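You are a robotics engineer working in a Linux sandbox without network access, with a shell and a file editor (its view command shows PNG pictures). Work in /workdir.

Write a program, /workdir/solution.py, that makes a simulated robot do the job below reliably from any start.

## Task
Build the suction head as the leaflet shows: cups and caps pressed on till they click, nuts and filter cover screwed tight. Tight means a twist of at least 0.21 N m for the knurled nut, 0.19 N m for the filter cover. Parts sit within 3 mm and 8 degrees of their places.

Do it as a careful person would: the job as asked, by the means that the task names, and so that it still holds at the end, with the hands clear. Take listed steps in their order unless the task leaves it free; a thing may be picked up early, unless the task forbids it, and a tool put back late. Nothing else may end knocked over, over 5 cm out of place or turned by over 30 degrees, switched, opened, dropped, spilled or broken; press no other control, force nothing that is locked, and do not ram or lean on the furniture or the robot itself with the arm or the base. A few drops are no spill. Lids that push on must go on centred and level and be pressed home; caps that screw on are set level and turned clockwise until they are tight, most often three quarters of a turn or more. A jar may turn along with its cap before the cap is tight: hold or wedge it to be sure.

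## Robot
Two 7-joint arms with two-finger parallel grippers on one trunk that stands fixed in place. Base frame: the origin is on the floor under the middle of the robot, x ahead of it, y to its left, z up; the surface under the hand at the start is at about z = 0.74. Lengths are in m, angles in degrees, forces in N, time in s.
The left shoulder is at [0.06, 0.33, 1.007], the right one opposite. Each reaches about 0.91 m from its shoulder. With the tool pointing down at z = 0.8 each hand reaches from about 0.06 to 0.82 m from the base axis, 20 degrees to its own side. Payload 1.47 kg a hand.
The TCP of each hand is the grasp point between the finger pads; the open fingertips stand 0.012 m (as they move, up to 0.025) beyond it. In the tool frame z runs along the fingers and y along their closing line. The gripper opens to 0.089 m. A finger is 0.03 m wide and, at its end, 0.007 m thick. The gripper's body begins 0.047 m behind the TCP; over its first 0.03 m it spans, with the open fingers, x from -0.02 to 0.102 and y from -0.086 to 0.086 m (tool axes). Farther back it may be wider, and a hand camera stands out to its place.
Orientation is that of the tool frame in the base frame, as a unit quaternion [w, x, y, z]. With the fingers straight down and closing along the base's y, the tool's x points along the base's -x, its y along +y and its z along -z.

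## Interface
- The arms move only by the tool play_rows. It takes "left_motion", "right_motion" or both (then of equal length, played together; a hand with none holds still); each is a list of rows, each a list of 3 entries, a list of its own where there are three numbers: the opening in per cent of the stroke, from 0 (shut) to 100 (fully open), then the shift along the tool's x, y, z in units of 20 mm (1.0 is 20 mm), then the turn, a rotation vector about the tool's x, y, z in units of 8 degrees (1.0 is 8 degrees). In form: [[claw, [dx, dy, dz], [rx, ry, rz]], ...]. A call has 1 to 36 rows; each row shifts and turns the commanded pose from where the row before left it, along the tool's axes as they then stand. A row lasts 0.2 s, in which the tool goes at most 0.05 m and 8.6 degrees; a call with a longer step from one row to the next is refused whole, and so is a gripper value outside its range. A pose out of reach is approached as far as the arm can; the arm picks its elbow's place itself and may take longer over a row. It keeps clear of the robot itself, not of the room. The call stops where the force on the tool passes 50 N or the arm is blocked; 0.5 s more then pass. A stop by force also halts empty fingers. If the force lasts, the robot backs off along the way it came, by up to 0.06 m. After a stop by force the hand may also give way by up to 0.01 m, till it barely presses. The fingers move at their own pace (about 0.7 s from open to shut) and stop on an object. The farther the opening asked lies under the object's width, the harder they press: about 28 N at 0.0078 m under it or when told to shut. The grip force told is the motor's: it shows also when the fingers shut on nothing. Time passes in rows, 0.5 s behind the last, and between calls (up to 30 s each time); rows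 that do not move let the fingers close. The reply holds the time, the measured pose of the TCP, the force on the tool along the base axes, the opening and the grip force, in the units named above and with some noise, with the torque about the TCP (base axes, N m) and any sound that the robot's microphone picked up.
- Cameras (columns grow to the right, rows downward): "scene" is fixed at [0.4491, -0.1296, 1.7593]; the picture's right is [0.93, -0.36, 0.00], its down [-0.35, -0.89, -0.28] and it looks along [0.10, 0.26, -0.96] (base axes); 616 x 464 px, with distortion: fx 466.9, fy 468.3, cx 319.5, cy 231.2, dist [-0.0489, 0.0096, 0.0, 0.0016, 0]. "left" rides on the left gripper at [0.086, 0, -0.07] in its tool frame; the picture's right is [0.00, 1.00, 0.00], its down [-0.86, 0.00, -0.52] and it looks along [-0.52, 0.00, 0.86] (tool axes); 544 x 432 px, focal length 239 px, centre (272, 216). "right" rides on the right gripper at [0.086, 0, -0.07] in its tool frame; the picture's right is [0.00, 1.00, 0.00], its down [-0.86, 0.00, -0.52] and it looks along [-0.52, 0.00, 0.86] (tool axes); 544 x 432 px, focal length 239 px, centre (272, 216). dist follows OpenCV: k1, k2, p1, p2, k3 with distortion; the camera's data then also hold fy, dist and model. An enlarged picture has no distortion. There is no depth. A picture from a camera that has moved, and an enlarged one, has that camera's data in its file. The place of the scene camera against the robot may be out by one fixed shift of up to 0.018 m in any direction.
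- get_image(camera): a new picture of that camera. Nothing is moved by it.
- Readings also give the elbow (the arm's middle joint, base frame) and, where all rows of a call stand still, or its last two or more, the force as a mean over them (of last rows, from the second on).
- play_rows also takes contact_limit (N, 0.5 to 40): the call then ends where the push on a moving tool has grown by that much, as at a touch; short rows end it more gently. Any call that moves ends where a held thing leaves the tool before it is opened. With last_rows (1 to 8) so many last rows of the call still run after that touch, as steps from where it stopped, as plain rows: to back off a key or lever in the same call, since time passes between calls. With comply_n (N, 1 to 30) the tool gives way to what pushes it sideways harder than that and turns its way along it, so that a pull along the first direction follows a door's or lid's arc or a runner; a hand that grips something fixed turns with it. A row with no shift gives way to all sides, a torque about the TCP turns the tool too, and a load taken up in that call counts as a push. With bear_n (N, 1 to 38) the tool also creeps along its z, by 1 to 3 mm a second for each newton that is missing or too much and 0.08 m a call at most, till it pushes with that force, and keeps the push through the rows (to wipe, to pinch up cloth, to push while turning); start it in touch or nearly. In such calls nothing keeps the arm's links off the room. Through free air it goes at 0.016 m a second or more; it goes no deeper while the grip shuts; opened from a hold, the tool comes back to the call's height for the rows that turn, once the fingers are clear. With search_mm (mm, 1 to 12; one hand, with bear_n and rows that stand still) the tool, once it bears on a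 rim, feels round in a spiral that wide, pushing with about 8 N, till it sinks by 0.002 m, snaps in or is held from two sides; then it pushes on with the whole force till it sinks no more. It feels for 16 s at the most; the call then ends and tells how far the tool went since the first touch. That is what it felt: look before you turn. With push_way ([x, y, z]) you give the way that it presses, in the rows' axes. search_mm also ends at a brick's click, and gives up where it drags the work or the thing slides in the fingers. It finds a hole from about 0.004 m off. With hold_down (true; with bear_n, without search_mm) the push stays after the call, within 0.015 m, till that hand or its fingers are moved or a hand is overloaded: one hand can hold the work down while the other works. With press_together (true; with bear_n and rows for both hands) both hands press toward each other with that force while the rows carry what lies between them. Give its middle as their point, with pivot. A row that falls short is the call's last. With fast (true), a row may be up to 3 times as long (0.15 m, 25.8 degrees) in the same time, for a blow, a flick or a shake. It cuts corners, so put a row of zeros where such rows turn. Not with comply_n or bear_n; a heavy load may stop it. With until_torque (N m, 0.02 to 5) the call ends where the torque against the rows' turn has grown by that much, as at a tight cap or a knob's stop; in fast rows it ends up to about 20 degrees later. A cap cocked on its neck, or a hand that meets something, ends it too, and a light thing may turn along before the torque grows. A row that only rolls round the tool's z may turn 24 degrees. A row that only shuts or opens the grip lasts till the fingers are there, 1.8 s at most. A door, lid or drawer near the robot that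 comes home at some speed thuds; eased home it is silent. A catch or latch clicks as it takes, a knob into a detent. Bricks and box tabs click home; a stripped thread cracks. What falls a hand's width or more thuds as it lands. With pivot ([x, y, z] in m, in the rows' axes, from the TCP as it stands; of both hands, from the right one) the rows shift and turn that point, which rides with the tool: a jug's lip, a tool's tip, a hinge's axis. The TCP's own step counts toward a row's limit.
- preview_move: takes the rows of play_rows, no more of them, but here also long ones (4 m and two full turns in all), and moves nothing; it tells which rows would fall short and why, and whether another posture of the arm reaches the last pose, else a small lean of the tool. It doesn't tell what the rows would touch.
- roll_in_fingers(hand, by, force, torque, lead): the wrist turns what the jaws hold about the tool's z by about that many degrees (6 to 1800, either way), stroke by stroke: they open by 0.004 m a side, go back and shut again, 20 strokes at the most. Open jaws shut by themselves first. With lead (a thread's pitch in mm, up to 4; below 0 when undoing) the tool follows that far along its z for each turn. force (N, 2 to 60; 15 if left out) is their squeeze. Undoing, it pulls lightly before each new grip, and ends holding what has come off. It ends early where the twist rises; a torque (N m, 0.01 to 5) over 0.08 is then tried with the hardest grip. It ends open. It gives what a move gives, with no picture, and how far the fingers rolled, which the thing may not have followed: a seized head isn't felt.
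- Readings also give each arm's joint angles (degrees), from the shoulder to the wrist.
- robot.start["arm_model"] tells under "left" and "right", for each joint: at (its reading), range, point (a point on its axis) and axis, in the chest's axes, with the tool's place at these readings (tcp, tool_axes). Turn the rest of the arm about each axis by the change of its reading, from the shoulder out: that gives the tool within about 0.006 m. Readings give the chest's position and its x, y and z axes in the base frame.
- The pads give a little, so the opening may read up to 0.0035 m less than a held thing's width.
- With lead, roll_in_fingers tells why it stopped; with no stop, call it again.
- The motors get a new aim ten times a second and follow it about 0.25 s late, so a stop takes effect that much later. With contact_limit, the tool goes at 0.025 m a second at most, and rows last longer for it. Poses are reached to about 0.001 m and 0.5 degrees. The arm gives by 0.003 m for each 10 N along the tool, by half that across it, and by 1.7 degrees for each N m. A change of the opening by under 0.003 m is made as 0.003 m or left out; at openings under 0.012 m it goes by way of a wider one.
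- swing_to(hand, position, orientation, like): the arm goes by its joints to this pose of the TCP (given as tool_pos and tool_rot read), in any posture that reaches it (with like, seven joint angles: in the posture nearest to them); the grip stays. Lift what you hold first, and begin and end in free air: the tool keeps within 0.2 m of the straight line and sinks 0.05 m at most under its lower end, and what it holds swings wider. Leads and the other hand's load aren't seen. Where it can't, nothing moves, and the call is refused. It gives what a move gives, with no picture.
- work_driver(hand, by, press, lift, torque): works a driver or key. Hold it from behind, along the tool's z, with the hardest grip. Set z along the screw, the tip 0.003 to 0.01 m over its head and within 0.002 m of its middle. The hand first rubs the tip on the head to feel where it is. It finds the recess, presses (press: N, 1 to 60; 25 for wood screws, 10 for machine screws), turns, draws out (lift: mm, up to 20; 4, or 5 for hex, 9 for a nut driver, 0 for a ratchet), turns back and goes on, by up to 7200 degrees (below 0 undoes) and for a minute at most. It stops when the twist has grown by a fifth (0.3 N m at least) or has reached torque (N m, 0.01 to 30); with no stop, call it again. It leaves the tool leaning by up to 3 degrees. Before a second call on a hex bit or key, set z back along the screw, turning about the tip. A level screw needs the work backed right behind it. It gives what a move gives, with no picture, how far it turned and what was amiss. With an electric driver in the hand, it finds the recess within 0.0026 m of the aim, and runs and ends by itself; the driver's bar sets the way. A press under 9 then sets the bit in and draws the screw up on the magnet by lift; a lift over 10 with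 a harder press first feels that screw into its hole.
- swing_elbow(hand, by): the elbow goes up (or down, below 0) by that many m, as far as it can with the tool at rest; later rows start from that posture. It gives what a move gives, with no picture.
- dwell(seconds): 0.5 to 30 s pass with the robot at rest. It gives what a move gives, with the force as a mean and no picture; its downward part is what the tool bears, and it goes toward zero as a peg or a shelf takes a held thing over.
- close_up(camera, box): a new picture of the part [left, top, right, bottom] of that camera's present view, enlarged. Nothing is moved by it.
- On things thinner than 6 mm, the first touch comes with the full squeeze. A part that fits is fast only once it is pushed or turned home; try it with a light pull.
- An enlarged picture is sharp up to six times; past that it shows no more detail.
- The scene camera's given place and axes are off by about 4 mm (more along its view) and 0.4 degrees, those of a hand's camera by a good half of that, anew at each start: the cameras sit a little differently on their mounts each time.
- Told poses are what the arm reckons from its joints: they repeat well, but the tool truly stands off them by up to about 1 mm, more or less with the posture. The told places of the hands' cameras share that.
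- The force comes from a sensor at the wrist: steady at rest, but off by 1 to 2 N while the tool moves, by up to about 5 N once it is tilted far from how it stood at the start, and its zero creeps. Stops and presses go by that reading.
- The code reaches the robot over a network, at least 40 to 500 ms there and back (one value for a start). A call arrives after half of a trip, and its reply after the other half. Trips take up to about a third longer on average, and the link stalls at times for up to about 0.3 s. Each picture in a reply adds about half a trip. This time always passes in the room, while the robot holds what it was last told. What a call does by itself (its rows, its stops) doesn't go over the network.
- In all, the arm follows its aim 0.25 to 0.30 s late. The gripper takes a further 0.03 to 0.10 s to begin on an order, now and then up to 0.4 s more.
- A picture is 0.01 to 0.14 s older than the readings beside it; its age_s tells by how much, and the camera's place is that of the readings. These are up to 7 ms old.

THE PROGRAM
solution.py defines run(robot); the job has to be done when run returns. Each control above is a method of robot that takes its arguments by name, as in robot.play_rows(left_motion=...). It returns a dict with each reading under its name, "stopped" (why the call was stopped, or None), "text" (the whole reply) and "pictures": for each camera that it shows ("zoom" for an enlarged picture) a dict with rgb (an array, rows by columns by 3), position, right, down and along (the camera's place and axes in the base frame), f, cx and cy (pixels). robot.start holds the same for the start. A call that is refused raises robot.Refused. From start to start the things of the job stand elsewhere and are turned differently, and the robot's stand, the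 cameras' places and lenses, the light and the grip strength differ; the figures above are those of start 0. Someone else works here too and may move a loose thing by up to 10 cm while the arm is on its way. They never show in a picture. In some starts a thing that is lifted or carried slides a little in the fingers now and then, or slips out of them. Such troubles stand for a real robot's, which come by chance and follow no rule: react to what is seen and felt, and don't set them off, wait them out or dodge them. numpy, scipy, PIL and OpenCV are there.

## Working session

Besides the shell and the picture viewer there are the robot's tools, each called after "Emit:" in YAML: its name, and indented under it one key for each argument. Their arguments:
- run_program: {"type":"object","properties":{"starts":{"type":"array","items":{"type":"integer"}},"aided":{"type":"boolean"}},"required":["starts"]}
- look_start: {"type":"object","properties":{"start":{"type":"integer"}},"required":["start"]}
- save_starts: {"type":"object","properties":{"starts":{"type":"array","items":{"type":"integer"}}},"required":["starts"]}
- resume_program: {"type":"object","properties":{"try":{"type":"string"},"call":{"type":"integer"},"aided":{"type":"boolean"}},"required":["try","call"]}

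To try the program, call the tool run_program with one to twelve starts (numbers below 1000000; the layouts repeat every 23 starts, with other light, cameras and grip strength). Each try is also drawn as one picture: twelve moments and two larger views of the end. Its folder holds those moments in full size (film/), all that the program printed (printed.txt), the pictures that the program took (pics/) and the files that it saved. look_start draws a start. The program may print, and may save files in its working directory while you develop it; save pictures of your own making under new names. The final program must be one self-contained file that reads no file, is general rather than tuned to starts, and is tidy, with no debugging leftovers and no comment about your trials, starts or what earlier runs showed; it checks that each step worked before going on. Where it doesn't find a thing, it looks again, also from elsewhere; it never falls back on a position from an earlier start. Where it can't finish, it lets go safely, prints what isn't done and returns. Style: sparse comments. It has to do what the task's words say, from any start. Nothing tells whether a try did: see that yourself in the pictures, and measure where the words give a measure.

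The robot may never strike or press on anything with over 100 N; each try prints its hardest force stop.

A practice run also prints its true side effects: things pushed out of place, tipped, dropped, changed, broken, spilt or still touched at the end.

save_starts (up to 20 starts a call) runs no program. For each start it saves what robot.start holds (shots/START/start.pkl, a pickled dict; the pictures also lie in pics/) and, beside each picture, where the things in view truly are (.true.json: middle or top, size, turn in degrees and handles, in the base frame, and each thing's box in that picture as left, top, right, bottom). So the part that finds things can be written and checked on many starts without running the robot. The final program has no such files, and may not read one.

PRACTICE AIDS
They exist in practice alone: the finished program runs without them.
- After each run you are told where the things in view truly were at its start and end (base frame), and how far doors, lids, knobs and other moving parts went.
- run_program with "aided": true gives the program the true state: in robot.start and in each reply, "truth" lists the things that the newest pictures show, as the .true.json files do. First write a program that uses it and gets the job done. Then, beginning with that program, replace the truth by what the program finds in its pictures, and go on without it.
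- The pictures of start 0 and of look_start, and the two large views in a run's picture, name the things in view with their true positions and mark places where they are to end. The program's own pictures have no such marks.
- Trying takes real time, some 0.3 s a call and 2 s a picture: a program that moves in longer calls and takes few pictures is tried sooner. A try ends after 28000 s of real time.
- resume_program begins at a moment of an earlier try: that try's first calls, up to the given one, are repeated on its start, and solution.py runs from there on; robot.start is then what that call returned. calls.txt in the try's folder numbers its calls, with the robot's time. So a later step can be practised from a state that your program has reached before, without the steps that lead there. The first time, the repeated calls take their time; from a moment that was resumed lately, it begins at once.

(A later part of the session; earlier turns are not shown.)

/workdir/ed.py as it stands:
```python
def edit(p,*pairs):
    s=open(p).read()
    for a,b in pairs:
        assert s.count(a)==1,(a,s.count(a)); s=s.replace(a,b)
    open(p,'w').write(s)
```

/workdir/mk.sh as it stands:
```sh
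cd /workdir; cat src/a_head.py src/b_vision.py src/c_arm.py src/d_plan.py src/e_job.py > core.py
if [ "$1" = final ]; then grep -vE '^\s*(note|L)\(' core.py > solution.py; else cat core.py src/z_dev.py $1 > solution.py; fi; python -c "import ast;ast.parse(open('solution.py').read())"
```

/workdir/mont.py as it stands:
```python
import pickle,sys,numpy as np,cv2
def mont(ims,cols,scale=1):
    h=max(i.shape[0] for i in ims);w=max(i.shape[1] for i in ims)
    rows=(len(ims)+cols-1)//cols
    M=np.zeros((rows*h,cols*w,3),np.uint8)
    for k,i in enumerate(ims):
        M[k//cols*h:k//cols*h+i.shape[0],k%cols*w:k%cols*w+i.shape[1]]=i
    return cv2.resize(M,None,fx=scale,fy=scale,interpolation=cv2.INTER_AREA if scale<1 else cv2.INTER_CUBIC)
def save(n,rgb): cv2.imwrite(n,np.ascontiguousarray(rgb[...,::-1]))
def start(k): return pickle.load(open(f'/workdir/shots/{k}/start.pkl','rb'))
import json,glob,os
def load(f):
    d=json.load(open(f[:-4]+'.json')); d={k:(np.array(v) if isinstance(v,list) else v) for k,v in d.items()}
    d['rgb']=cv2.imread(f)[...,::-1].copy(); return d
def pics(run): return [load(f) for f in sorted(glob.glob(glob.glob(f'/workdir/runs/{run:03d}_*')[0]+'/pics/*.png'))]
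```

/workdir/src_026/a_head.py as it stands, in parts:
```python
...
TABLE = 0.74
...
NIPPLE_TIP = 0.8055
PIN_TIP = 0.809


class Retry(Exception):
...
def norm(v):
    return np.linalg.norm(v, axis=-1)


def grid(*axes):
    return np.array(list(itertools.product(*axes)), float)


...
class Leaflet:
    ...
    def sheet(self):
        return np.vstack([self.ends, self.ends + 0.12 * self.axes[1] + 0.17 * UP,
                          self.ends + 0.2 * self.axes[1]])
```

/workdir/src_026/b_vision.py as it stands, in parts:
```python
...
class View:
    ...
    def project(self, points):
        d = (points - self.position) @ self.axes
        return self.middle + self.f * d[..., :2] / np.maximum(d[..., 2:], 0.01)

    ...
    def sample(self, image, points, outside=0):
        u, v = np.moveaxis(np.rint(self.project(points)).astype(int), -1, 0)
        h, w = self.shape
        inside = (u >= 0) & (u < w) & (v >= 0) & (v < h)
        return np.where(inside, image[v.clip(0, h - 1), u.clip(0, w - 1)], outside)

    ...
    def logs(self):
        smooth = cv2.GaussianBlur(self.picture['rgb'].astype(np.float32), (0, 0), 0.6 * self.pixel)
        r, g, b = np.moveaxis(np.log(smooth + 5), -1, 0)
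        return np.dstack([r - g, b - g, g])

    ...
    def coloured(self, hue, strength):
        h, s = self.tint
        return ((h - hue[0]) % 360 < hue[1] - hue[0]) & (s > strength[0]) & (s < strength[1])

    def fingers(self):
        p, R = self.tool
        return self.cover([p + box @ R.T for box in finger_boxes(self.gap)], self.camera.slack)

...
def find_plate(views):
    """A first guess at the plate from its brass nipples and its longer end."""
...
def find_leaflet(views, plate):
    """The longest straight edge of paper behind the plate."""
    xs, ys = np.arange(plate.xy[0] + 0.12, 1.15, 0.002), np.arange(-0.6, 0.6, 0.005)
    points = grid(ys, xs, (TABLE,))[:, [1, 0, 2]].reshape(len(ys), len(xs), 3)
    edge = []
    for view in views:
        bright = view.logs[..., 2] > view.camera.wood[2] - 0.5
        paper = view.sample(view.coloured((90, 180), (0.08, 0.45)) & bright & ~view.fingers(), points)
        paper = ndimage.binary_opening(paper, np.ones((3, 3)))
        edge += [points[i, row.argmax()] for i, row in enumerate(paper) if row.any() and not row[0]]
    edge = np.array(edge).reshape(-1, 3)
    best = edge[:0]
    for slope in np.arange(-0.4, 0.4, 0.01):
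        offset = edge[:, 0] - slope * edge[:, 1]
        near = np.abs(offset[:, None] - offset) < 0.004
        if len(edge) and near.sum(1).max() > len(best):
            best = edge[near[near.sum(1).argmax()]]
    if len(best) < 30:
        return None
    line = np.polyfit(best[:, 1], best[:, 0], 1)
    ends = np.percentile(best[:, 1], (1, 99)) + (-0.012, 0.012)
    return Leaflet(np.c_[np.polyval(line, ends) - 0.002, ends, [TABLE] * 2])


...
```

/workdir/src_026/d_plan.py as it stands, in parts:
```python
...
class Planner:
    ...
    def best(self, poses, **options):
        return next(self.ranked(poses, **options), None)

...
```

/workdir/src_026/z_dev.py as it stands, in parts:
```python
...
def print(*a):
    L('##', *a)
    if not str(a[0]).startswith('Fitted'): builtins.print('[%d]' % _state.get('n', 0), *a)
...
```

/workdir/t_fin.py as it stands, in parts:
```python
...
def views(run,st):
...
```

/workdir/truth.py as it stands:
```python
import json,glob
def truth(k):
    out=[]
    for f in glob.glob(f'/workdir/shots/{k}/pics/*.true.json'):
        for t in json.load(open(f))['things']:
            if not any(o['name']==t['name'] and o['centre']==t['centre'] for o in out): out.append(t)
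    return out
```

```bash
cd /workdir && sed -n 1,330p src/e_job.py
```

```text
# ---------------------------------------------------------------- the job

TIGHT = {NUT: 0.21, COVER: 0.19}    # N m
PITCH = {NUT: 1.0, COVER: 2.0}      # mm
NUDGE = {NUT: 3.0, COVER: 1.0}      # degrees


class Job:
    def __init__(self, robot):
        self.link = Link(robot)
        self.arms = [Arm(self.link, side) for side in ('left', 'right')]
        self.active = self.arms[0]
        self.bench = Bench()
        self.planner = Planner(self.bench, self.arms)
        self.todo = list(SEATS)
        self.searches = self.setbacks = self.shifted = 0

    # Getting about

    def headroom(self, arm, path):
        shape = np.vstack([*hand_shape(round(max(arm.gap, arm.opening), 2))] + ([arm.load.points()] if arm.load else []))
        posts = self.bench.obstacles() if self.bench.plate else None
        room = np.inf
        for q in path:
            p, R = arm.chain.forward(q)[:2]
            points = p + shape @ R.T
            low = points[:, 2].min()
            room = min(room, low - 0.86 if posts is None else min(low - TABLE - 0.01, self.bench.distances(points, posts).min()))
        return room

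    def swing_over(self, arm, p, R):
        """Swings to a pose, rising on the way as far as needed; tells whether there was a clear way."""
        p0, R0 = arm.pose
        for rise in (0, 0.02, 0.04, 0.06, 0.09, 0.12, 0.16, 0.2):
            start, end = (at + max(min(p0[2], p[2]) + rise - at[2], 0) * UP for at in (p0, p))
            q0, q1 = arm.read('joint angles'), arm.chain.solve(end, R)
            if start[2] > p0[2]:
                q0 = arm.chain.solve(start, R0, q0)
            if q0 is None or q1 is None or self.headroom(arm, np.linspace(q0, q1, 25)[1:-1]) < 0.018:
                continue
            if start[2] > p0[2]:
                arm.go(start)
            if not arm.swing(end, R, q1):
                halfway = (q0 + q1) / 2
                if not (arm.swing(*arm.chain.forward(halfway)[:2], halfway) and arm.swing(end, R, q1)):
                    return False
            if end[2] > p[2]:
                arm.go(p, R)
            return True
        return False

    def travel(self, arm, p, R):
        """Takes the hand to a pose in free air."""
        if norm(p - arm.pose[0]) < 0.03 and angle_between(R, arm.pose[1]) < 8:
            arm.go(p, R)
        elif not self.swing_over(arm, p, R):
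            self.retreat(arm)
            if not self.swing_over(arm, p, R):
                self.planner.bar(Pose(arm, p - HOVER * UP, R))
                raise Retry('no clear way leads there')

    def retreat(self, arm):
        """Up and toward the shoulder, where the arm is free to swing."""
        p, R = arm.aim = arm.pose
        out = (p - arm.chain.shoulder) * (1, 1, 0)
        arm.move(p + np.clip(0.9 - p[2], 0, 0.06) * UP)
        arm.move(p - out * max(1 - 0.55 / norm(out), 0) + max((0.92 if arm.load else 0.98) - p[2], 0) * UP)
        arm.aim = arm.pose

    def park(self, arm):
        if not arm.parked:
            self.travel(arm, np.array([0.3, 0.6 * arm.chain.sign, 1.02]), facing(180))
            arm.parked = True

    def use(self, arm):
        self.active = arm
        for other in self.arms:
            if other is not arm:
                self.park(other)

    def nearest(self, point):
        return min(self.arms, key=lambda arm: norm(arm.chain.shoulder - point))

    def gaze(self, arm, point, turn, distance, zoom):
        """A view of a point, with the camera turned by `turn` from the far side of the hand."""
        out = point - arm.chain.shoulder
        for tilt in range(0, 50, 6):
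            R = about('z', bearing(out)) @ about('y', -tilt) @ facing(180 + turn)
            p = point - R @ (0.02, 0, distance)
            if arm.chain.stretch(p, R) < 0.635 and arm.chain.solve(p, R) is not None \
                    and self.bench.crowding(Pose(arm, p, R, gap=STROKE), self.bench.obstacles()) < 0.01:
                self.use(arm)
                self.travel(arm, p, R)
                return arm.look(point if zoom > 1 else None, zoom)
        return None

    # Finding things

    def overview(self, arm, shift=(0, 0)):
        self.use(arm)
        if arm.opening < STROKE:
            arm.grip(STROKE)
        views = []
        for x, lean in ((0.46, 14), (0.68, 31)):
            self.travel(arm, np.array([x + shift[0], (0.2 + shift[1]) * arm.chain.sign, 1.02]), facing(180, lean))
            views.append(arm.look())
        if arm.camera.wood is None:
            arm.camera.wood = views[0].table_colour()
        return views

    def calibrate(self, arm):
        sightings = []
        for turn, y in ((-135, 1), (-81, -1), (-27, 1), (27, -1), (81, 1), (135, -1), (45, 0), (-45, 0), (0, 0)):
            view = self.gaze(arm, self.bench.plate.at((0, 0.06 * y), NIPPLE_TIP), turn, 0.11, 1.8)
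            bores = find_bores(view, self.bench.plate) if view else []
            if len(bores) >= 2:
                sightings.append((view, bores))
            if len(sightings) >= (6 if y else 4):
                mount, plate, error = calibrate(sightings, self.bench.plate)
                if error < 0.7:
                    arm.camera.mount, arm.camera.slack = mount, 0.0015
                    arm.plate = self.bench.plate = plate
                    return
        raise GiveUp('the nipples of the plate cannot be made out')

    def get_bearings(self):
        views = []
        for shift in ((0, 0), (0.03, -0.12), (-0.04, 0.12)):
            for arm in self.arms:
                views += self.overview(arm, shift)
            self.bench.plate = find_plate(views)
            if self.bench.plate:
                break
        else:
            raise GiveUp('the plate is not to be found')
        self.bench.overviews = views
        self.bench.leaflet = find_leaflet(views, self.bench.plate)
        for arm in self.arms[::-1]:
            self.calibrate(arm)
        for view in views:
            view.remount(view.camera.mount)
        self.bench.leaflet = find_leaflet(views, self.bench.plate)
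        for view in views:
            self.bench.update(view)

    def search(self, wanted):
        """Looks over the table, from new places each time, till nothing is missing."""
        self.searches += 1
        self.bench.clues = []
        shift = ((0, 0), (0.03, -0.1), (-0.04, 0.12))[self.searches % 3]
        for arm in sorted(self.arms, key=lambda arm: arm.parked):
            for view in self.overview(arm, shift):
                self.bench.update(view)
            if not self.bench.missing():
                return
        places = [self.bench.plate.at((0, y), PLATE_TOP) for y in (0.08, -0.02, -0.12)]
        for point in places + list(grid((0.42, 0.75), (0.4, 0.13, -0.13, -0.4), (TABLE,))):
            if wanted not in self.bench.missing():
                return
            near = point[2] > TABLE
            view = self.gaze(self.nearest(point), point, (0, 80, -80)[self.searches % 3], 0.17 - 0.04 * near, 1 + near / 2)
            if view:
                self.bench.update(view)
            if point is places[-1] or not near:
                self.follow_clues()

    def follow_clues(self):
        """Looks at unexplained patches from several sides, to find a dropped part that leans on something."""
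        bench, tried = self.bench, []
        for clue in sorted(bench.clues, key=lambda outline: -outline.free.sum()):
            point = clue.view.hit(clue.middle, PLATE_TOP - 0.005)
            if bench.stray not in bench.missing() or len(tried) > 2 or any(norm(point - old) < 0.04 for old in tried):
                continue
            tried.append(point)
            outlines = []
            for turn in (0, 110, -110, 55, -55):
                bench.clues = []
                view = self.gaze(self.nearest(point), point, turn, 0.12, 1.5) if len(outlines) < 3 else None
                if view:
                    bench.update(view)
                if bench.stray not in bench.missing():
                    return
                near = [outline for outline in bench.clues if norm(view.hit(outline.middle, point[2]) - point) < 0.04]
                outlines += sorted(near, key=lambda outline: -outline.area)[:1]
            part = len(outlines) > 1 and fit_freely(outlines, bench.stray, point)
            if part:
                bench.loose.append(part)
        bench.clues = []

    def review(self, kind):
        """Looks closely at each known part of a kind, and forgets those that do not show."""
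        self.planner.barred.clear()
        self.bench.unconfirmed.clear()
        for part in [part for part in self.bench.loose if part.kind is kind]:
            view = self.gaze(self.nearest(part.centre), part.centre, (0, 80, -80)[self.searches % 3], 0.12, 1.5)
            if view and part not in self.bench.update(view) and part in self.bench.loose:
                self.bench.loose.remove(part)
                self.bench.unconfirmed += [part] * 3

    # Handling

    def choose(self, seat):
        goal = self.bench.plate.at(seat.xy, TABLE)
        parts = sorted((part for part in self.bench.loose if part.kind is seat.kind),
                       key=lambda part: (not part.ready, norm(part.centre - goal)))
        return (self.planner.next_grasp([part for part in parts if part.astray], seat, self.shifted)
                or self.planner.next_grasp([part for part in parts if not part.astray], seat, self.shifted)
                or (None, False))

    def approach(self, seat):
        """Hovers over a part till a fresh look agrees with the planned grasp."""
        checked = None
        for _ in range(10):
            grasp, direct = self.choose(seat)
            if grasp is None:
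                self.review(seat.kind)
                self.search(seat.kind)
                raise Retry(f'no {seat.kind.name} was found where it can be taken')
            arm, hover = grasp.arm, grasp.p + HOVER * UP
            if grasp.part is checked and norm(arm.aim[0] - hover) < 0.02 and angle_between(arm.aim[1], grasp.R) < 15:
                return grasp, direct
            self.use(arm)
            if arm.opening < STROKE:
                arm.grip(STROKE)
            self.travel(arm, hover, grasp.R)
            if grasp.part.propped:
                return grasp, direct
            shown = self.bench.update(arm.look(grasp.part.centre, 1.5 if seat.kind is BAR else 2))
            checked = next((part for part in shown if part.kind is seat.kind
                            and norm(part.centre - grasp.part.centre) < 0.02), None)
            if checked is None:
                print(f'The {seat.kind.name} is not where it was; looking again.')
                self.bench.loose = [part for part in self.bench.loose if part is not grasp.part]
                self.bench.unconfirmed.append(grasp.part)
                self.planner.bar(grasp)
                arm.lift(0.08)
                self.bench.update(arm.look())
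                if self.bench.missing():
                    self.search(seat.kind)
        raise Retry(f'the {seat.kind.name} cannot be made out from close by')

    def take(self, grasp):
        arm, part = grasp.arm, grasp.part
        arm.opening = grasp.gap
        arm.go(grasp.p + (part.points()[:, 2].max() - part.bottom + 0.008) * UP, grasp.R)
        arm.grip(grasp.gap)
        self.bench.loose.remove(part)
        if not arm.feel(grasp.p, 5, 0.004) and arm.pose[0][2] > grasp.p[2] + 0.002:
            arm.lift(HOVER)
            raise Retry(f'the fingers met something on their way down to the {part.kind.name}')
        arm.grip(0)
        least = min(part.kind.width, part.kind.height) - part.kind.gives
        if not (arm.holding and least < arm.gap < np.ptp(grasp.load.points()[:, 1]) + 0.003):
            arm.grip(grasp.gap)
            arm.lift(HOVER)
            raise Retry(f'the fingers did not close on the {part.kind.name}')
        arm.load = replace(grasp.load, centre=part.seen_from(*arm.pose).centre * (1, 0, 1))
        arm.carry = grasp.carry
        if part.bottom < PLATE_TOP - 0.01 and arm.plate.outside(part.points()).min() < 0.003:
            out = arm.plate.beyond(grasp.p)
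            arm.move(arm.aim[0] + 0.02 * out / max(norm(out), 0.001) + 0.001 * UP, step=0.005)
        arm.lift(HOVER)

    def has_slid(self, arm):
        kind, (p, R) = arm.load.kind, arm.pose
        if kind in (RING, COVER):
            return False
        view = arm.look(p + R @ arm.load.centre, 1.3 if kind is BAR else 2)
        note('held', arm, view)
        lookalikes = [part.points() for part in self.bench.loose + self.bench.fitted if part.kind is kind]
        slide = slide_in_fingers(view, arm.load, lookalikes + (arm.plate.pins() if kind in (NUT, FILTER) else []))
        L('  slide %s %.1f' % (kind.name, slide * 1e3))
        return abs(slide) > 0.0025

    def let_go(self, arm, gap):
        arm.load = None
        arm.grip(gap)
        p, R = arm.aim
        if abs(R[2, 1]) > 0.5:      # one finger is under the part
            arm.move(p - 0.025 * R[:, 2], step=0.005)
        arm.lift(HOVER)

    def put_down(self, arm, seat):
        pose = self.planner.table_pose(arm, arm.load, arm.carry, seat, arm.pose[0] * (1, 1, 0) + TABLE * UP)
        if pose is None:
            raise GiveUp('there is no free place to put a part down')
        self.travel(arm, pose.p + HOVER * UP, pose.R)
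        if arm.feel(pose.p + 0.015 * UP, 4, 0.005):
            arm.feel(pose.p - 0.006 * UP, 3.5, 0.002)
        part = arm.load.moved(*arm.pose)
        self.bench.loose.append(replace(part, centre=part.centre + (TABLE - part.bottom) * UP, doubt=0.01))
        self.let_go(arm, pose.gap)

    # Fitting

    def is_on(self, pose, seat, bottom):
        """Whether a look from above shows the part on its seat."""
        part = seat.part(pose.arm.plate, bottom)
        view = pose.arm.look(part.centre, 1.5 if seat.kind is BAR else 3)
        note('seated', pose.arm, view, part)
        L('  share %s %.2f' % (seat.kind.name, share_seen(view, part)))
        return share_seen(view, part) > 0.5

    def insert(self, pose, seat):
        """Lowers the held part onto its seat as far as it goes by itself."""
        arm = pose.arm

        def level(bottom):
            return pose.p + (bottom - seat.home) * UP

        def entered():
            off = arm.pose[0] - level(seat.rests)
            return off[2] < min(0.004, 0.6 * (seat.rim - seat.rests)) and norm(off[:2]) < 0.0056

        self.travel(arm, level(max(seat.over + 0.022, seat.home + 0.045)), pose.R)
        if self.setbacks < 3 and self.has_slid(arm):
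            raise Retry(f'the {seat.kind.name} has slid in the fingers')
        arm.go(level(seat.over + 0.005))
        arm.feel(level(seat.rests - 0.0025), 4, 0.003)
        if not entered():
            print(f'The {seat.kind.name} has not found its seat; feeling for it.')
            arm.bear(9, search_mm=5)
            if not entered():
                arm.feel(np.append(arm.pose[0][:2], level(seat.rests - 0.0025)[2]), 6, 0.002)
        if not entered():
            arm.lift(HOVER)
            raise Retry(f'the {seat.kind.name} does not go onto its seat')

    def regain(self, pose, seat):
        """Takes hold of a part again that lies loose on its seat."""
```

```bash
cd /workdir && ls runs | tr '\n' ' '; ls runs/026_start165 runs/023_start150; ls runs/026_start165/pics | head -12; cat t_reg.py; python - <<'E'
import json,glob
f=sorted(glob.glob('/workdir/shots/*/pics/*scene.true.json'))[:1]
print(f)
d=json.load(open(f[0]))
print([ (t.get('name'), t.get('middle') or t.get('top'), t.get('size')) for t in (d if isinstance(d,list) else d.get('things',d))])
E
```

```text
003_start0 004_start0 005_start0 006_start0 006_start23 006_start46 006_start69 007_start0 009_start0 009_start23 009_start46 009_start69 010_start0 011_start1 011_start6 012_start100 012_start101 012_start102 012_start103 013_start104 013_start105 013_start106 013_start107 013_start108 013_start109 013_start110 013_start111 014_start104 015_start104 016_start104 017_start104 018_start104 019_start112 019_start113 019_start114 019_start115 019_start116 019_start117 019_start118 019_start119 019_start120 019_start121 019_start122 019_start123 020_start127 020_start131 020_start135 020_start137 020_start139 020_start141 021_start14 021_start18 021_start2 021_start21 021_start5 021_start8 022_start14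 022_start18 022_start2 022_start21 022_start5 022_start8 023_start142 023_start143 023_start144 023_start145 023_start146 023_start147 023_start148 023_start149 023_start150 023_start151 023_start152 023_start153 024_start1 024_start100 024_start101 024_start102 024_start103 024_start23 024_start46 024_start6 025_start100 025_start103 025_start105 025_start108 025_start113 025_start117 025_start46 025_start6 026_start154 026_start155 026_start156 026_start157 026_start158 026_start159 026_start160 026_start161 026_start162 026_start163 026_start164 026_start165 runs/023_start150:
calls.txt
film
film.png
log.txt
pics
printed.txt
rec.pkl
solution.py

runs/026_start165:
calls.txt
film
film.png
pics
printed.txt
solution.py
000_left.json
000_left.png
000_right.json
000_right.png
000_scene.json
000_scene.png
005_left.json
005_left.png
009_left.json
009_left.png
014_right.json
014_right.png
# overview and first close views of natural runs against the layout's truth: t_reg.py srcdir run...
import sys,collections
from rep import *
from truth import truth
src=sys.argv[1]
exec(''.join(open(f'/workdir/{src}/{f}.py').read() for f in('a_head','b_vision','c_arm','d_plan')))
import rep; rep.__dict__.update({k:v for k,v in globals().items() if k in('Camera','Plate','Leaflet','View')})
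cnt=collections.Counter()
for run in map(int,sys.argv[2:]):
  for d in sorted(glob.glob('runs/%03d_start*'%run)):
    st=int(d.split('start')[1]); R=Run(run,st); B=Bench(); B.plate=R.plate['left']; B.leaflet=R.leaflet
    for n in sorted(R.meta)[:4]: B.update(R.view(n))
    T=[t for t in truth(st%23) if any(k.name==t['name'] for k in KINDS)]; msg=[]
    for t in T:
        ps=[p for p in B.loose if p.kind.name==t['name'] and norm(p.centre-t['centre'])<0.012]
        r='none' if not ps else 'ok' if (ps[0].lying if t['name'].endswith('cap') else ps[0].ready) else 'pose'
        cnt[t['name'],r]+=1
        if r!='ok': msg.append(t['name'].split()[-1]+':'+r)
    for p in B.loose:
        if not any(p.kind.name==t['name'] and norm(p.centre-t['centre'])<0.012 for t in T): cnt[p.kind.name,'ghost']+=1; msg.append('ghost %s %s'%(p.kind.name,p.centre[:2].round(2)))
    if msg: print(st,msg)
print(sorted(cnt.items()))
['/workdir/shots/0/pics/000_scene.true.json']
[('spacer ring', None, [0.02, 0.02, 0.012]), ('spacer ring', None, [0.02, 0.02, 0.012]), ('spacer ring', None, [0.02, 0.02, 0.012]), ('spacer ring', None, [0.02, 0.02, 0.012]), ('stop bar', None, [0.024, 0.106, 0.016]), ('air filter', None, [0.023, 0.023, 0.034]), ('suction cup', None, [0.034, 0.032, 0.034]), ('suction cup', None, [0.034, 0.032, 0.034]), ('suction cup', None, [0.034, 0.032, 0.034]), ('suction cup', None, [0.034, 0.032, 0.034]), ('blanking cap', None, [0.017, 0.017, 0.027]), ('knurled nut', None, [0.028, 0.028, 0.017]), ('blanking cap', None, [0.017, 0.017, 0.027]), ('knurled nut', None, [0.028, 0.028, 0.017]), ('filter cover', None, [0.046, 0.046, 0.053])]
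```

```bash
cd /workdir && cat > t_leaf.py <<'E'
import sys,pickle,os
from t_fin import *
def overviews(run,st):
    out,get=views(run,st)
    ns=[n for n,(f,h) in out.items() if h!='zoom'][:4]
    return [get(n) for n in ns]
if __name__=='__main__':
    rows=[]
    for run in (13,19,20,23,26):
        for d in sorted(glob.glob('runs/%03d_start*'%run)):
            st=int(d.split('start')[1])
            try: V=overviews(run,st)
            except Exception as e: print(run,st,'err',e); continue
            pl=find_plate(V)
            if pl is None: print(run,st,'no plate'); continue
            lf=find_leaflet(V,pl)
            e=lf.ends
            print(run,st,'L%02d'%(st%23),'ends',e[:,:2].ravel().round(3),'len %.3f'%norm(e[1]-e[0]),'wood',V[0].camera.wood.round(2),V[2].camera.wood.round(2),flush=True)
E
python t_leaf.py | sort -k3,3 -s
```

```text
19 115 L00 ends [ 0.89  -0.097  0.881  0.339] len 0.437 wood [ 0.08 -0.17  4.88] [ 0.1  -0.17  4.91]
26 161 L00 ends [ 0.894 -0.104  0.885  0.339] len 0.444 wood [ 0.17 -0.23  4.94] [ 0.16 -0.22  5.03]
19 116 L01 ends [ 0.92  -0.09   0.904  0.345] len 0.435 wood [ 0.17 -0.2   4.86] [ 0.17 -0.21  4.84]
20 139 L01 ends [ 0.921 -0.072  0.914  0.347] len 0.419 wood [ 0.17 -0.24  4.94] [ 0.12 -0.21  4.98]
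26 162 L01 ends [ 0.922 -0.09   0.909  0.345] len 0.435 wood [ 0.2  -0.29  5.07] [ 0.23 -0.29  5.14]
19 117 L02 ends [ 0.824 -0.047  0.847  0.395] len 0.443 wood [ 0.18 -0.25  4.8 ] [ 0.2  -0.23  4.88]
26 163 L02 ends [ 0.824 -0.051  0.846  0.391] len 0.442 wood [ 0.17 -0.25  4.77] [ 0.18 -0.24  5.07]
19 118 L03 ends [ 0.814 -0.164  0.883  0.269] len 0.439 wood [ 0.18 -0.23  4.83] [ 0.17 -0.23  4.86]
20 141 L03 ends [ 0.815 -0.159  0.885  0.269] len 0.434 wood [ 0.2  -0.24  4.9 ] [ 0.22 -0.27  4.88]
26 164 L03 ends [ 0.813 -0.162  0.882  0.269] len 0.437 wood [ 0.16 -0.24  4.82] [ 0.17 -0.25  4.86]
19 119 L04 ends [ 0.824 -0.218  0.863  0.233] len 0.453 wood [ 0.13 -0.26  4.85] [ 0.16 -0.28  4.93]
23 142 L04 ends [ 0.821 -0.223  0.86   0.228] len 0.453 wood [ 0.17 -0.27  5.05] [ 0.21 -0.32  5.16]
26 165 L04 ends [ 0.806 -0.423  0.863  0.233] len 0.658 wood [ 0.2  -0.27  4.96] [ 0.1  -0.25  5.43]
19 120 L05 ends [ 0.852 -0.141  0.871  0.281] len 0.422 wood [ 0.17 -0.2   5.01] [ 0.17 -0.19  5.15]
23 143 L05 ends [ 0.851 -0.131  0.87   0.281] len 0.412 wood [ 0.16 -0.22  4.97] [ 0.21 -0.28  5.07]
19 121 L06 ends [ 0.858 -0.092  0.885  0.325] len 0.418 wood [ 0.16 -0.28  4.96] [ 0.15 -0.28  5.12]
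23 144 L06 ends [ 0.856 -0.1    0.885  0.32 ] len 0.422 wood [ 0.23 -0.33  4.87] [ 0.22 -0.34  4.92]
19 122 L07 ends [ 0.858 -0.329  0.848  0.112] len 0.441 wood [ 0.16 -0.19  5.03] [ 0.15 -0.19  5.3 ]
23 145 L07 ends [ 0.857 -0.329  0.848  0.112] len 0.442 wood [ 0.13 -0.22  4.83] [ 0.16 -0.23  4.86]
19 123 L08 ends [ 0.83  -0.164  0.82   0.279] len 0.443 wood [ 0.11 -0.21  5.  ] [ 0.1  -0.19  5.05]
23 146 L08 ends [ 0.833 -0.159  0.822  0.279] len 0.438 wood [ 0.2  -0.23  4.8 ] [ 0.16 -0.19  4.97]
23 147 L09 ends [ 0.888 -0.3    0.824  0.135] len 0.439 wood [ 0.27 -0.36  4.88] [ 0.21 -0.29  4.88]
23 148 L10 ends [ 0.855 -0.235  0.876  0.202] len 0.437 wood [ 0.19 -0.26  5.  ] [ 0.21 -0.25  5.  ]
23 149 L11 ends [ 0.867 -0.04   0.832  0.397] len 0.438 wood [ 0.19 -0.25  4.87] [ 0.19 -0.24  4.86]
13 104 L12 ends [ 0.836 -0.169  0.883  0.269] len 0.441 wood [ 0.2  -0.29  4.78] [ 0.15 -0.24  4.98]
20 127 L12 ends [ 0.836 -0.165  0.883  0.27 ] len 0.437 wood [ 0.14 -0.24  4.73] [ 0.12 -0.22  5.  ]
23 150 L12 ends [ 0.835 -0.169  0.882  0.269] len 0.441 wood [ 0.14 -0.19  4.86] [ 0.14 -0.19  5.1 ]
13 105 L13 ends [ 0.878 -0.356  0.829  0.081] len 0.439 wood [ 0.18 -0.2   4.9 ] [ 0.2  -0.21  4.98]
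23 151 L13 ends [ 0.877 -0.36   0.83   0.077] len 0.440 wood [ 0.17 -0.27  4.86] [ 0.21 -0.3   4.91]
13 106 L14 ends [ 0.853 -0.33   0.835  0.11 ] len 0.441 wood [ 0.2  -0.32  4.84] [ 0.19 -0.32  4.93]
23 152 L14 ends [ 0.855 -0.33   0.837  0.11 ] len 0.441 wood [ 0.2  -0.27  4.7 ] [ 0.16 -0.25  5.03]
13 107 L15 ends [ 0.824 -0.3    0.804  0.145] len 0.445 wood [ 0.18 -0.26  5.02] [ 0.2  -0.27  5.12]
23 153 L15 ends [ 0.826 -0.3    0.807  0.14 ] len 0.440 wood [ 0.16 -0.24  4.96] [ 0.15 -0.23  4.85]
13 108 L16 ends [ 0.861 -0.24   0.864  0.212] len 0.452 wood [ 0.16 -0.24  5.02] [ 0.15 -0.23  4.92]
20 131 L16 ends [ 0.86  -0.24   0.863  0.215] len 0.455 wood [ 0.15 -0.26  4.98] [ 0.15 -0.27  5.01]
26 154 L16 ends [ 0.863 -0.241  0.865  0.216] len 0.457 wood [ 0.14 -0.28  4.82] [ 0.13 -0.24  4.89]
13 109 L17 ends [ 0.906 -0.366  0.902  0.07 ] len 0.436 wood [ 0.13 -0.19  4.99] [ 0.11 -0.16  4.95]
26 155 L17 ends [ 0.904 -0.371  0.903  0.071] len 0.443 wood [ 0.15 -0.27  4.94] [ 0.14 -0.26  4.8 ]
13 110 L18 ends [ 0.858 -0.11   0.873  0.33 ] len 0.441 wood [ 0.19 -0.24  4.9 ] [ 0.18 -0.23  4.89]
26 156 L18 ends [ 0.855 -0.101  0.872  0.331] len 0.432 wood [ 0.19 -0.29  4.84] [ 0.19 -0.28  5.21]
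13 111 L19 ends [ 0.849 -0.174  0.836  0.264] len 0.439 wood [ 0.17 -0.25  4.88] [ 0.21 -0.24  5.13]
26 157 L19 ends [ 0.852 -0.184  0.835  0.259] len 0.443 wood [ 0.17 -0.26  5.02] [ 0.15 -0.22  5.16]
19 112 L20 ends [ 0.899 -0.213  0.876  0.238] len 0.452 wood [ 0.24 -0.27  4.93] [ 0.18 -0.25  5.02]
20 135 L20 ends [ 0.898 -0.202  0.875  0.242] len 0.445 wood [ 0.2  -0.29  5.03] [ 0.2  -0.29  5.06]
26 158 L20 ends [ 0.895 -0.205  0.872  0.235] len 0.441 wood [ 0.16 -0.24  4.87] [ 0.17 -0.2   4.78]
19 113 L21 ends [ 0.855 -0.604  0.877  0.274] len 0.878 wood [ 0.13 -0.18  4.79] [ 0.15 -0.21  5.02]
26 159 L21 ends [ 0.867 -0.169  0.876  0.274] len 0.443 wood [ 0.24 -0.31  4.99] [ 0.23 -0.32  4.96]
19 114 L22 ends [ 0.862 -0.264  0.873  0.174] len 0.439 wood [ 0.15 -0.27  4.95] [ 0.17 -0.28  4.99]
20 137 L22 ends [ 0.859 -0.269  0.869  0.167] len 0.436 wood [ 0.18 -0.25  5.  ] [ 0.11 -0.22  4.98]
26 160 L22 ends [ 0.86  -0.269  0.873  0.169] len 0.438 wood [ 0.21 -0.27  4.93] [ 0.22 -0.25  4.91]
```

```bash
cd /workdir && cat > t_leaf2.py <<'E'
from t_leaf import *
ims=[]
for run,st in((26,165),(19,113)):
    V=overviews(run,st); plate=find_plate(V); row=[]
    xs, ys = np.arange(plate.xy[0] + 0.12, 1.15, 0.002), np.arange(-0.6, 0.6, 0.005)
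    points = grid(ys, xs, (TABLE,))[:, [1, 0, 2]].reshape(len(ys), len(xs), 3)
    lf=find_leaflet(V,plate)
    for view in V:
        bright = view.logs[..., 2] > view.camera.wood[2] - 0.5
        m=view.coloured((90, 180), (0.08, 0.45)) & bright & ~view.fingers()
        paper = view.sample(m, points)
        paper = ndimage.binary_opening(paper, np.ones((3, 3)))
        edge = np.array([points[i, r.argmax()] for i, r in enumerate(paper) if r.any() and not r[0]]).reshape(-1,3)
        off=edge[:,0]-np.interp(edge[:,1],lf.ends[:,1],lf.ends[:,0])
        print(st,edge[np.abs(off)<0.007,1].round(3))
        im=view.picture['rgb'].copy(); im[m]=(im[m]*0.5+(0,0,127)).astype(np.uint8)
        for u,v in np.rint(view.project(edge)).astype(int): cv2.circle(im,(int(u),int(v)),1,(255,0,0),-1)
        row.append(im)
    ims.append(np.hstack(row[1::2]))
save('view/one.png',np.vstack(ims))
E
python t_leaf2.py
```

```text
165 []
165 [-0.215 -0.21  -0.205 -0.2   -0.195 -0.19  -0.185 -0.18  -0.175 -0.17  -0.165 -0.16  -0.155 -0.15  -0.145 -0.14  -0.135 -0.13  -0.125 -0.12  -0.115 -0.11  -0.105 -0.1
 -0.095 -0.09  -0.085 -0.08  -0.075 -0.07  -0.065 -0.06  -0.055 -0.05  -0.045 -0.04  -0.035 -0.03  -0.025 -0.02  -0.015 -0.01  -0.005  0.     0.005  0.01   0.015  0.02
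  0.025  0.03   0.035  0.04   0.045  0.05   0.055  0.06   0.065  0.07   0.075  0.08   0.085  0.09   0.095  0.1    0.105  0.11   0.115  0.12   0.125  0.13   0.135  0.14
  0.145  0.15   0.155  0.16   0.165  0.17   0.175  0.18   0.185  0.19   0.195  0.2    0.205  0.21 ]
165 []
165 [-0.42  -0.415 -0.41  -0.405 -0.4   -0.395 -0.39  -0.385 -0.38  -0.375 -0.305 -0.3   -0.295 -0.245 -0.24  -0.235 -0.23  -0.225 -0.22  -0.215 -0.205 -0.2   -0.195 -0.19
 -0.185 -0.18  -0.175 -0.17  -0.165 -0.16  -0.155 -0.15  -0.145 -0.14  -0.135 -0.13  -0.125 -0.12  -0.115 -0.11  -0.105 -0.1   -0.095 -0.09  -0.085 -0.08  -0.075 -0.07
 -0.065 -0.06  -0.055 -0.05  -0.045 -0.04  -0.035 -0.03  -0.025 -0.02  -0.015 -0.01  -0.005  0.     0.005  0.01   0.015  0.02   0.025  0.03   0.035  0.04   0.045  0.05
  0.055  0.06   0.065  0.07   0.075  0.08   0.085  0.09   0.095  0.1    0.105  0.11   0.115  0.12   0.125  0.13   0.135  0.14   0.145  0.15   0.155  0.16   0.165  0.17
  0.175  0.18   0.185  0.19   0.195  0.2    0.205  0.21   0.215  0.22   0.225]
113 []
113 [-0.16  -0.155 -0.15  -0.145 -0.14  -0.135 -0.13  -0.125 -0.12  -0.115 -0.11  -0.105 -0.1   -0.095 -0.09  -0.085 -0.08  -0.075 -0.07  -0.065 -0.06  -0.055 -0.05  -0.045
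 -0.04  -0.035 -0.03  -0.025 -0.02  -0.015 -0.01  -0.005  0.     0.005  0.01   0.015  0.02   0.025  0.03   0.035  0.04   0.045  0.05   0.055  0.06   0.065  0.07   0.075
  0.1    0.105  0.11   0.115  0.12   0.125  0.13   0.135  0.14   0.145  0.15   0.155  0.16   0.165  0.17   0.175  0.18   0.185  0.19   0.195  0.2    0.205  0.21   0.215
  0.22   0.225  0.23   0.235  0.24   0.245  0.25   0.255  0.26   0.265  0.27 ]
113 []
113 [-0.6   -0.595 -0.59  -0.555 -0.15  -0.145 -0.14  -0.135 -0.13  -0.125 -0.12  -0.115 -0.11  -0.105 -0.1   -0.095 -0.09  -0.085 -0.08  -0.075 -0.07  -0.065 -0.06  -0.055
 -0.05  -0.045 -0.04  -0.035 -0.03  -0.025 -0.02  -0.015 -0.01  -0.005  0.     0.005  0.01   0.015  0.02   0.025  0.03   0.035  0.04   0.045  0.05   0.055  0.06   0.065
  0.07   0.075  0.08   0.085  0.09   0.095  0.1    0.105  0.11   0.115  0.12   0.125  0.13   0.135  0.14   0.145  0.15   0.155  0.16   0.165  0.17   0.175  0.18   0.185
  0.19   0.195  0.2    0.205  0.21   0.215  0.22   0.225  0.23   0.235]
```

View /workdir/view/one.png

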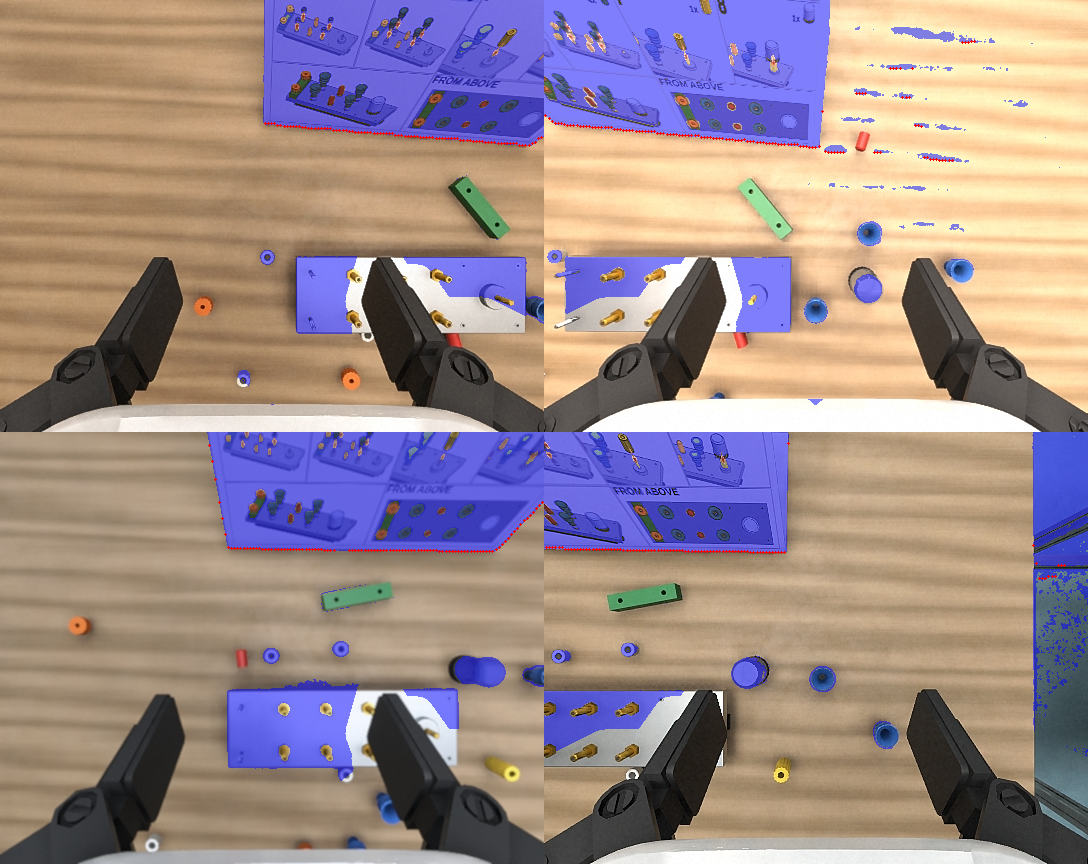

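```bash
cd /workdir && python - <<'E'
from ed import edit
edit('src/b_vision.py',
("""        paper = ndimage.binary_opening(paper, np.ones((3, 3)))
""","""        broad = ndimage.binary_erosion(paper, np.ones((5, 15)))
        paper = ndimage.binary_propagation(broad, mask=ndimage.binary_opening(paper, np.ones((3, 3))))
"""),
("""        near = np.abs(offset[:, None] - offset) < 0.004
""","""        near = (np.abs(offset[:, None] - offset) < 0.004) & (np.abs(edge[:, 1, None] - edge[:, 1]) < SHEET_WIDTH / 2)
"""),
('''    """The longest straight edge of paper behind the plate."""''','''    """The longest straight edge of paper behind the plate, no longer than a sheet."""'''))
edit('src/a_head.py',("""PIN_TIP = 0.809
""","""PIN_TIP = 0.809
SHEET_WIDTH = 0.47
"""))
E
sh mk.sh; python t_leaf.py | sort -k3,3 -s | cut -c1-62
```

```text
19 115 L00 ends [ 0.89  -0.097  0.881  0.339] len 0.437 wood [
26 161 L00 ends [ 0.894 -0.104  0.885  0.334] len 0.439 wood [
19 116 L01 ends [ 0.92  -0.09   0.904  0.345] len 0.435 wood [
20 139 L01 ends [ 0.924 -0.097  0.913  0.347] len 0.444 wood [
26 162 L01 ends [ 0.922 -0.085  0.909  0.35 ] len 0.435 wood [
19 117 L02 ends [ 0.824 -0.047  0.847  0.395] len 0.443 wood [
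26 163 L02 ends [ 0.824 -0.05   0.845  0.39 ] len 0.441 wood [
19 118 L03 ends [ 0.814 -0.164  0.883  0.269] len 0.438 wood [
20 141 L03 ends [ 0.815 -0.159  0.884  0.269] len 0.433 wood [
26 164 L03 ends [ 0.813 -0.162  0.882  0.269] len 0.436 wood [
19 119 L04 ends [ 0.824 -0.218  0.863  0.233] len 0.453 wood [
23 142 L04 ends [ 0.821 -0.223  0.86   0.228] len 0.453 wood [
26 165 L04 ends [ 0.825 -0.218  0.862  0.228] len 0.448 wood [
19 120 L05 ends [ 0.852 -0.14   0.872  0.3  ] len 0.441 wood [
23 143 L05 ends [ 0.853 -0.102  0.868  0.297] len 0.399 wood [
19 121 L06 ends [ 0.858 -0.09   0.887  0.345] len 0.435 wood [
23 144 L06 ends [ 0.856 -0.095  0.887  0.34 ] len 0.436 wood [
19 122 L07 ends [ 0.858 -0.329  0.848  0.109] len 0.439 wood [
23 145 L07 ends [ 0.857 -0.329  0.848  0.109] len 0.439 wood [
19 123 L08 ends [ 0.83  -0.159  0.82   0.279] len 0.438 wood [
23 146 L08 ends [ 0.833 -0.159  0.822  0.279] len 0.438 wood [
23 147 L09 ends [ 0.888 -0.299  0.824  0.134] len 0.438 wood [
23 148 L10 ends [ 0.855 -0.233  0.876  0.212] len 0.446 wood [
23 149 L11 ends [ 0.864 -0.007  0.831  0.406] len 0.414 wood [
13 104 L12 ends [ 0.836 -0.169  0.883  0.269] len 0.440 wood [
20 127 L12 ends [ 0.836 -0.164  0.881  0.254] len 0.421 wood [
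23 150 L12 ends [ 0.835 -0.169  0.882  0.269] len 0.440 wood [
13 105 L13 ends [ 0.878 -0.355  0.829  0.08 ] len 0.437 wood [
23 151 L13 ends [ 0.877 -0.36   0.83   0.077] len 0.439 wood [
13 106 L14 ends [ 0.853 -0.329  0.835  0.109] len 0.439 wood [
23 152 L14 ends [ 0.855 -0.329  0.837  0.109] len 0.439 wood [
13 107 L15 ends [ 0.824 -0.299  0.804  0.144] len 0.444 wood [
23 153 L15 ends [ 0.826 -0.3    0.807  0.14 ] len 0.440 wood [
13 108 L16 ends [ 0.861 -0.238  0.863  0.208] len 0.447 wood [
20 131 L16 ends [ 0.86  -0.238  0.863  0.208] len 0.447 wood [
26 154 L16 ends [ 0.859 -0.206  0.866  0.216] len 0.422 wood [
13 109 L17 ends [ 0.907 -0.367  0.903  0.072] len 0.439 wood [
26 155 L17 ends [ 0.904 -0.371  0.904  0.072] len 0.443 wood [
13 110 L18 ends [ 0.859 -0.086  0.873  0.331] len 0.416 wood [
26 156 L18 ends [ 0.856 -0.107  0.873  0.331] len 0.439 wood [
13 111 L19 ends [ 0.849 -0.174  0.836  0.264] len 0.438 wood [
26 157 L19 ends [ 0.852 -0.184  0.835  0.259] len 0.443 wood [
19 112 L20 ends [ 0.898 -0.208  0.876  0.238] len 0.447 wood [
20 135 L20 ends [ 0.896 -0.155  0.874  0.24 ] len 0.396 wood [
26 158 L20 ends [ 0.895 -0.206  0.878  0.246] len 0.453 wood [
19 113 L21 ends [ 0.868 -0.164  0.875  0.274] len 0.438 wood [
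26 159 L21 ends [ 0.867 -0.169  0.875  0.264] len 0.433 wood [
19 114 L22 ends [ 0.862 -0.269  0.873  0.164] len 0.433 wood [
20 137 L22 ends [ 0.859 -0.264  0.869  0.159] len 0.423 wood [
26 160 L22 ends [ 0.86  -0.269  0.872  0.169] len 0.438 wood [
```

```bash
cd /workdir && python - <<'E'
from ed import edit
edit('src/b_vision.py',
("""        near = (np.abs(offset[:, None] - offset) < 0.004) & (np.abs(edge[:, 1, None] - edge[:, 1]) < SHEET_WIDTH / 2)
""","""        near = np.abs(offset[:, None] - offset) < 0.004
"""),
("""    ends = np.percentile(best[:, 1], (1, 99)) + (-0.012, 0.012)
""","""    along = edge[np.abs(np.polyval(line, edge[:, 1]) - edge[:, 0]) < 0.007, 1]
    spans = np.abs(along[:, None] - along) < SHEET_WIDTH / 2
    ends = np.percentile(along[spans[spans.sum(1).argmax()]], (1, 99)) + (-0.012, 0.012)
"""))
E
sh mk.sh; python t_leaf.py | sort -k3,3 -s | cut -c1-56
```

```text
19 115 L00 ends [ 0.89  -0.097  0.881  0.339] len 0.437 
26 161 L00 ends [ 0.894 -0.104  0.885  0.339] len 0.444 
19 116 L01 ends [ 0.92  -0.09   0.904  0.345] len 0.435 
20 139 L01 ends [ 0.922 -0.095  0.914  0.35 ] len 0.444 
26 162 L01 ends [ 0.922 -0.09   0.908  0.35 ] len 0.440 
19 117 L02 ends [ 0.824 -0.047  0.847  0.395] len 0.443 
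26 163 L02 ends [ 0.824 -0.05   0.845  0.39 ] len 0.440 
19 118 L03 ends [ 0.813 -0.169  0.883  0.269] len 0.443 
20 141 L03 ends [ 0.815 -0.162  0.884  0.269] len 0.436 
26 164 L03 ends [ 0.813 -0.162  0.882  0.269] len 0.436 
19 119 L04 ends [ 0.824 -0.218  0.863  0.233] len 0.453 
23 142 L04 ends [ 0.821 -0.228  0.86   0.233] len 0.463 
26 165 L04 ends [ 0.825 -0.223  0.862  0.233] len 0.458 
19 120 L05 ends [ 0.852 -0.14   0.872  0.3  ] len 0.441 
23 143 L05 ends [ 0.851 -0.135  0.871  0.3  ] len 0.436 
19 121 L06 ends [ 0.858 -0.092  0.887  0.345] len 0.437 
23 144 L06 ends [ 0.856 -0.099  0.886  0.339] len 0.440 
19 122 L07 ends [ 0.858 -0.329  0.848  0.112] len 0.441 
23 145 L07 ends [ 0.857 -0.329  0.848  0.112] len 0.441 
19 123 L08 ends [ 0.83  -0.164  0.82   0.279] len 0.443 
23 146 L08 ends [ 0.833 -0.159  0.822  0.279] len 0.438 
23 147 L09 ends [ 0.888 -0.299  0.823  0.139] len 0.443 
23 148 L10 ends [ 0.855 -0.238  0.877  0.213] len 0.452 
23 149 L11 ends [ 0.867 -0.04   0.831  0.405] len 0.447 
13 104 L12 ends [ 0.835 -0.174  0.883  0.269] len 0.445 
20 127 L12 ends [ 0.836 -0.164  0.883  0.269] len 0.435 
23 150 L12 ends [ 0.835 -0.169  0.882  0.269] len 0.440 
13 105 L13 ends [ 0.878 -0.355  0.829  0.08 ] len 0.437 
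23 151 L13 ends [ 0.877 -0.36   0.83   0.077] len 0.439 
13 106 L14 ends [ 0.853 -0.329  0.835  0.109] len 0.439 
23 152 L14 ends [ 0.855 -0.329  0.836  0.114] len 0.444 
13 107 L15 ends [ 0.824 -0.299  0.804  0.144] len 0.444 
23 153 L15 ends [ 0.826 -0.3    0.807  0.14 ] len 0.440 
13 108 L16 ends [ 0.861 -0.238  0.863  0.212] len 0.450 
20 131 L16 ends [ 0.86  -0.238  0.863  0.213] len 0.452 
26 154 L16 ends [ 0.863 -0.239  0.865  0.214] len 0.453 
13 109 L17 ends [ 0.906 -0.366  0.903  0.077] len 0.443 
26 155 L17 ends [ 0.904 -0.371  0.904  0.076] len 0.446 
13 110 L18 ends [ 0.859 -0.109  0.873  0.329] len 0.439 
26 156 L18 ends [ 0.855 -0.107  0.872  0.329] len 0.437 
13 111 L19 ends [ 0.849 -0.177  0.836  0.264] len 0.441 
26 157 L19 ends [ 0.852 -0.184  0.835  0.259] len 0.443 
19 112 L20 ends [ 0.899 -0.213  0.876  0.238] len 0.452 
20 135 L20 ends [ 0.898 -0.203  0.875  0.243] len 0.447 
26 158 L20 ends [ 0.895 -0.203  0.872  0.243] len 0.447 
19 113 L21 ends [ 0.865 -0.164  0.877  0.274] len 0.438 
26 159 L21 ends [ 0.867 -0.169  0.876  0.274] len 0.443 
19 114 L22 ends [ 0.862 -0.269  0.873  0.174] len 0.443 
20 137 L22 ends [ 0.859 -0.269  0.869  0.169] len 0.438 
26 160 L22 ends [ 0.86  -0.269  0.872  0.169] len 0.438 
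```

Emit:
save_starts:
  starts: [300,301,302,303,304,305,306,307,308,309,310,311,312,313,314,315,316,317,318,319]

```text
shots/300: start.pkl, pics/000_scene.true.json, pics/000_right.true.json, pics/000_left.true.json
shots/301: start.pkl, pics/000_scene.true.json, pics/000_right.true.json, pics/000_left.true.json
shots/302: start.pkl, pics/000_scene.true.json, pics/000_right.true.json, pics/000_left.true.json
shots/303: start.pkl, pics/000_scene.true.json, pics/000_right.true.json, pics/000_left.true.json
shots/304: start.pkl, pics/000_scene.true.json, pics/000_right.true.json, pics/000_left.true.json
shots/305: start.pkl, pics/000_scene.true.json, pics/000_right.true.json, pics/000_left.true.json
shots/306: start.pkl, pics/000_scene.true.json, pics/000_right.true.json, pics/000_left.true.json
shots/307: start.pkl, pics/000_scene.true.json, pics/000_right.true.json, pics/000_left.true.json
shots/308: start.pkl, pics/000_scene.true.json, pics/000_right.true.json, pics/000_left.true.json
shots/309: start.pkl, pics/000_scene.true.json, pics/000_right.true.json, pics/000_left.true.json
shots/310: start.pkl, pics/000_scene.true.json, pics/000_right.true.json, pics/000_left.true.json
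shots/311: start.pkl, pics/000_scene.true.json, pics/000_right.true.json, pics/000_left.true.json
shots/312: start.pkl, pics/000_scene.true.json, pics/000_right.true.json, pics/000_left.true.json
shots/313: start.pkl, pics/000_scene.true.json, pics/000_right.true.json, pics/000_left.true.json
shots/314: start.pkl, pics/000_scene.true.json, pics/000_right.true.json, pics/000_left.true.json
shots/315: start.pkl, pics/000_scene.true.json, pics/000_right.true.json, pics/000_left.true.json
shots/316: start.pkl, pics/000_scene.true.json, pics/000_right.true.json, pics/000_left.true.json
shots/317: start.pkl, pics/000_scene.true.json, pics/000_right.true.json, pics/000_left.true.json
shots/318: start.pkl, pics/000_scene.true.json, pics/000_right.true.json, pics/000_left.true.json
shots/319: start.pkl, pics/000_scene.true.json, pics/000_right.true.json, pics/000_left.true.json
```

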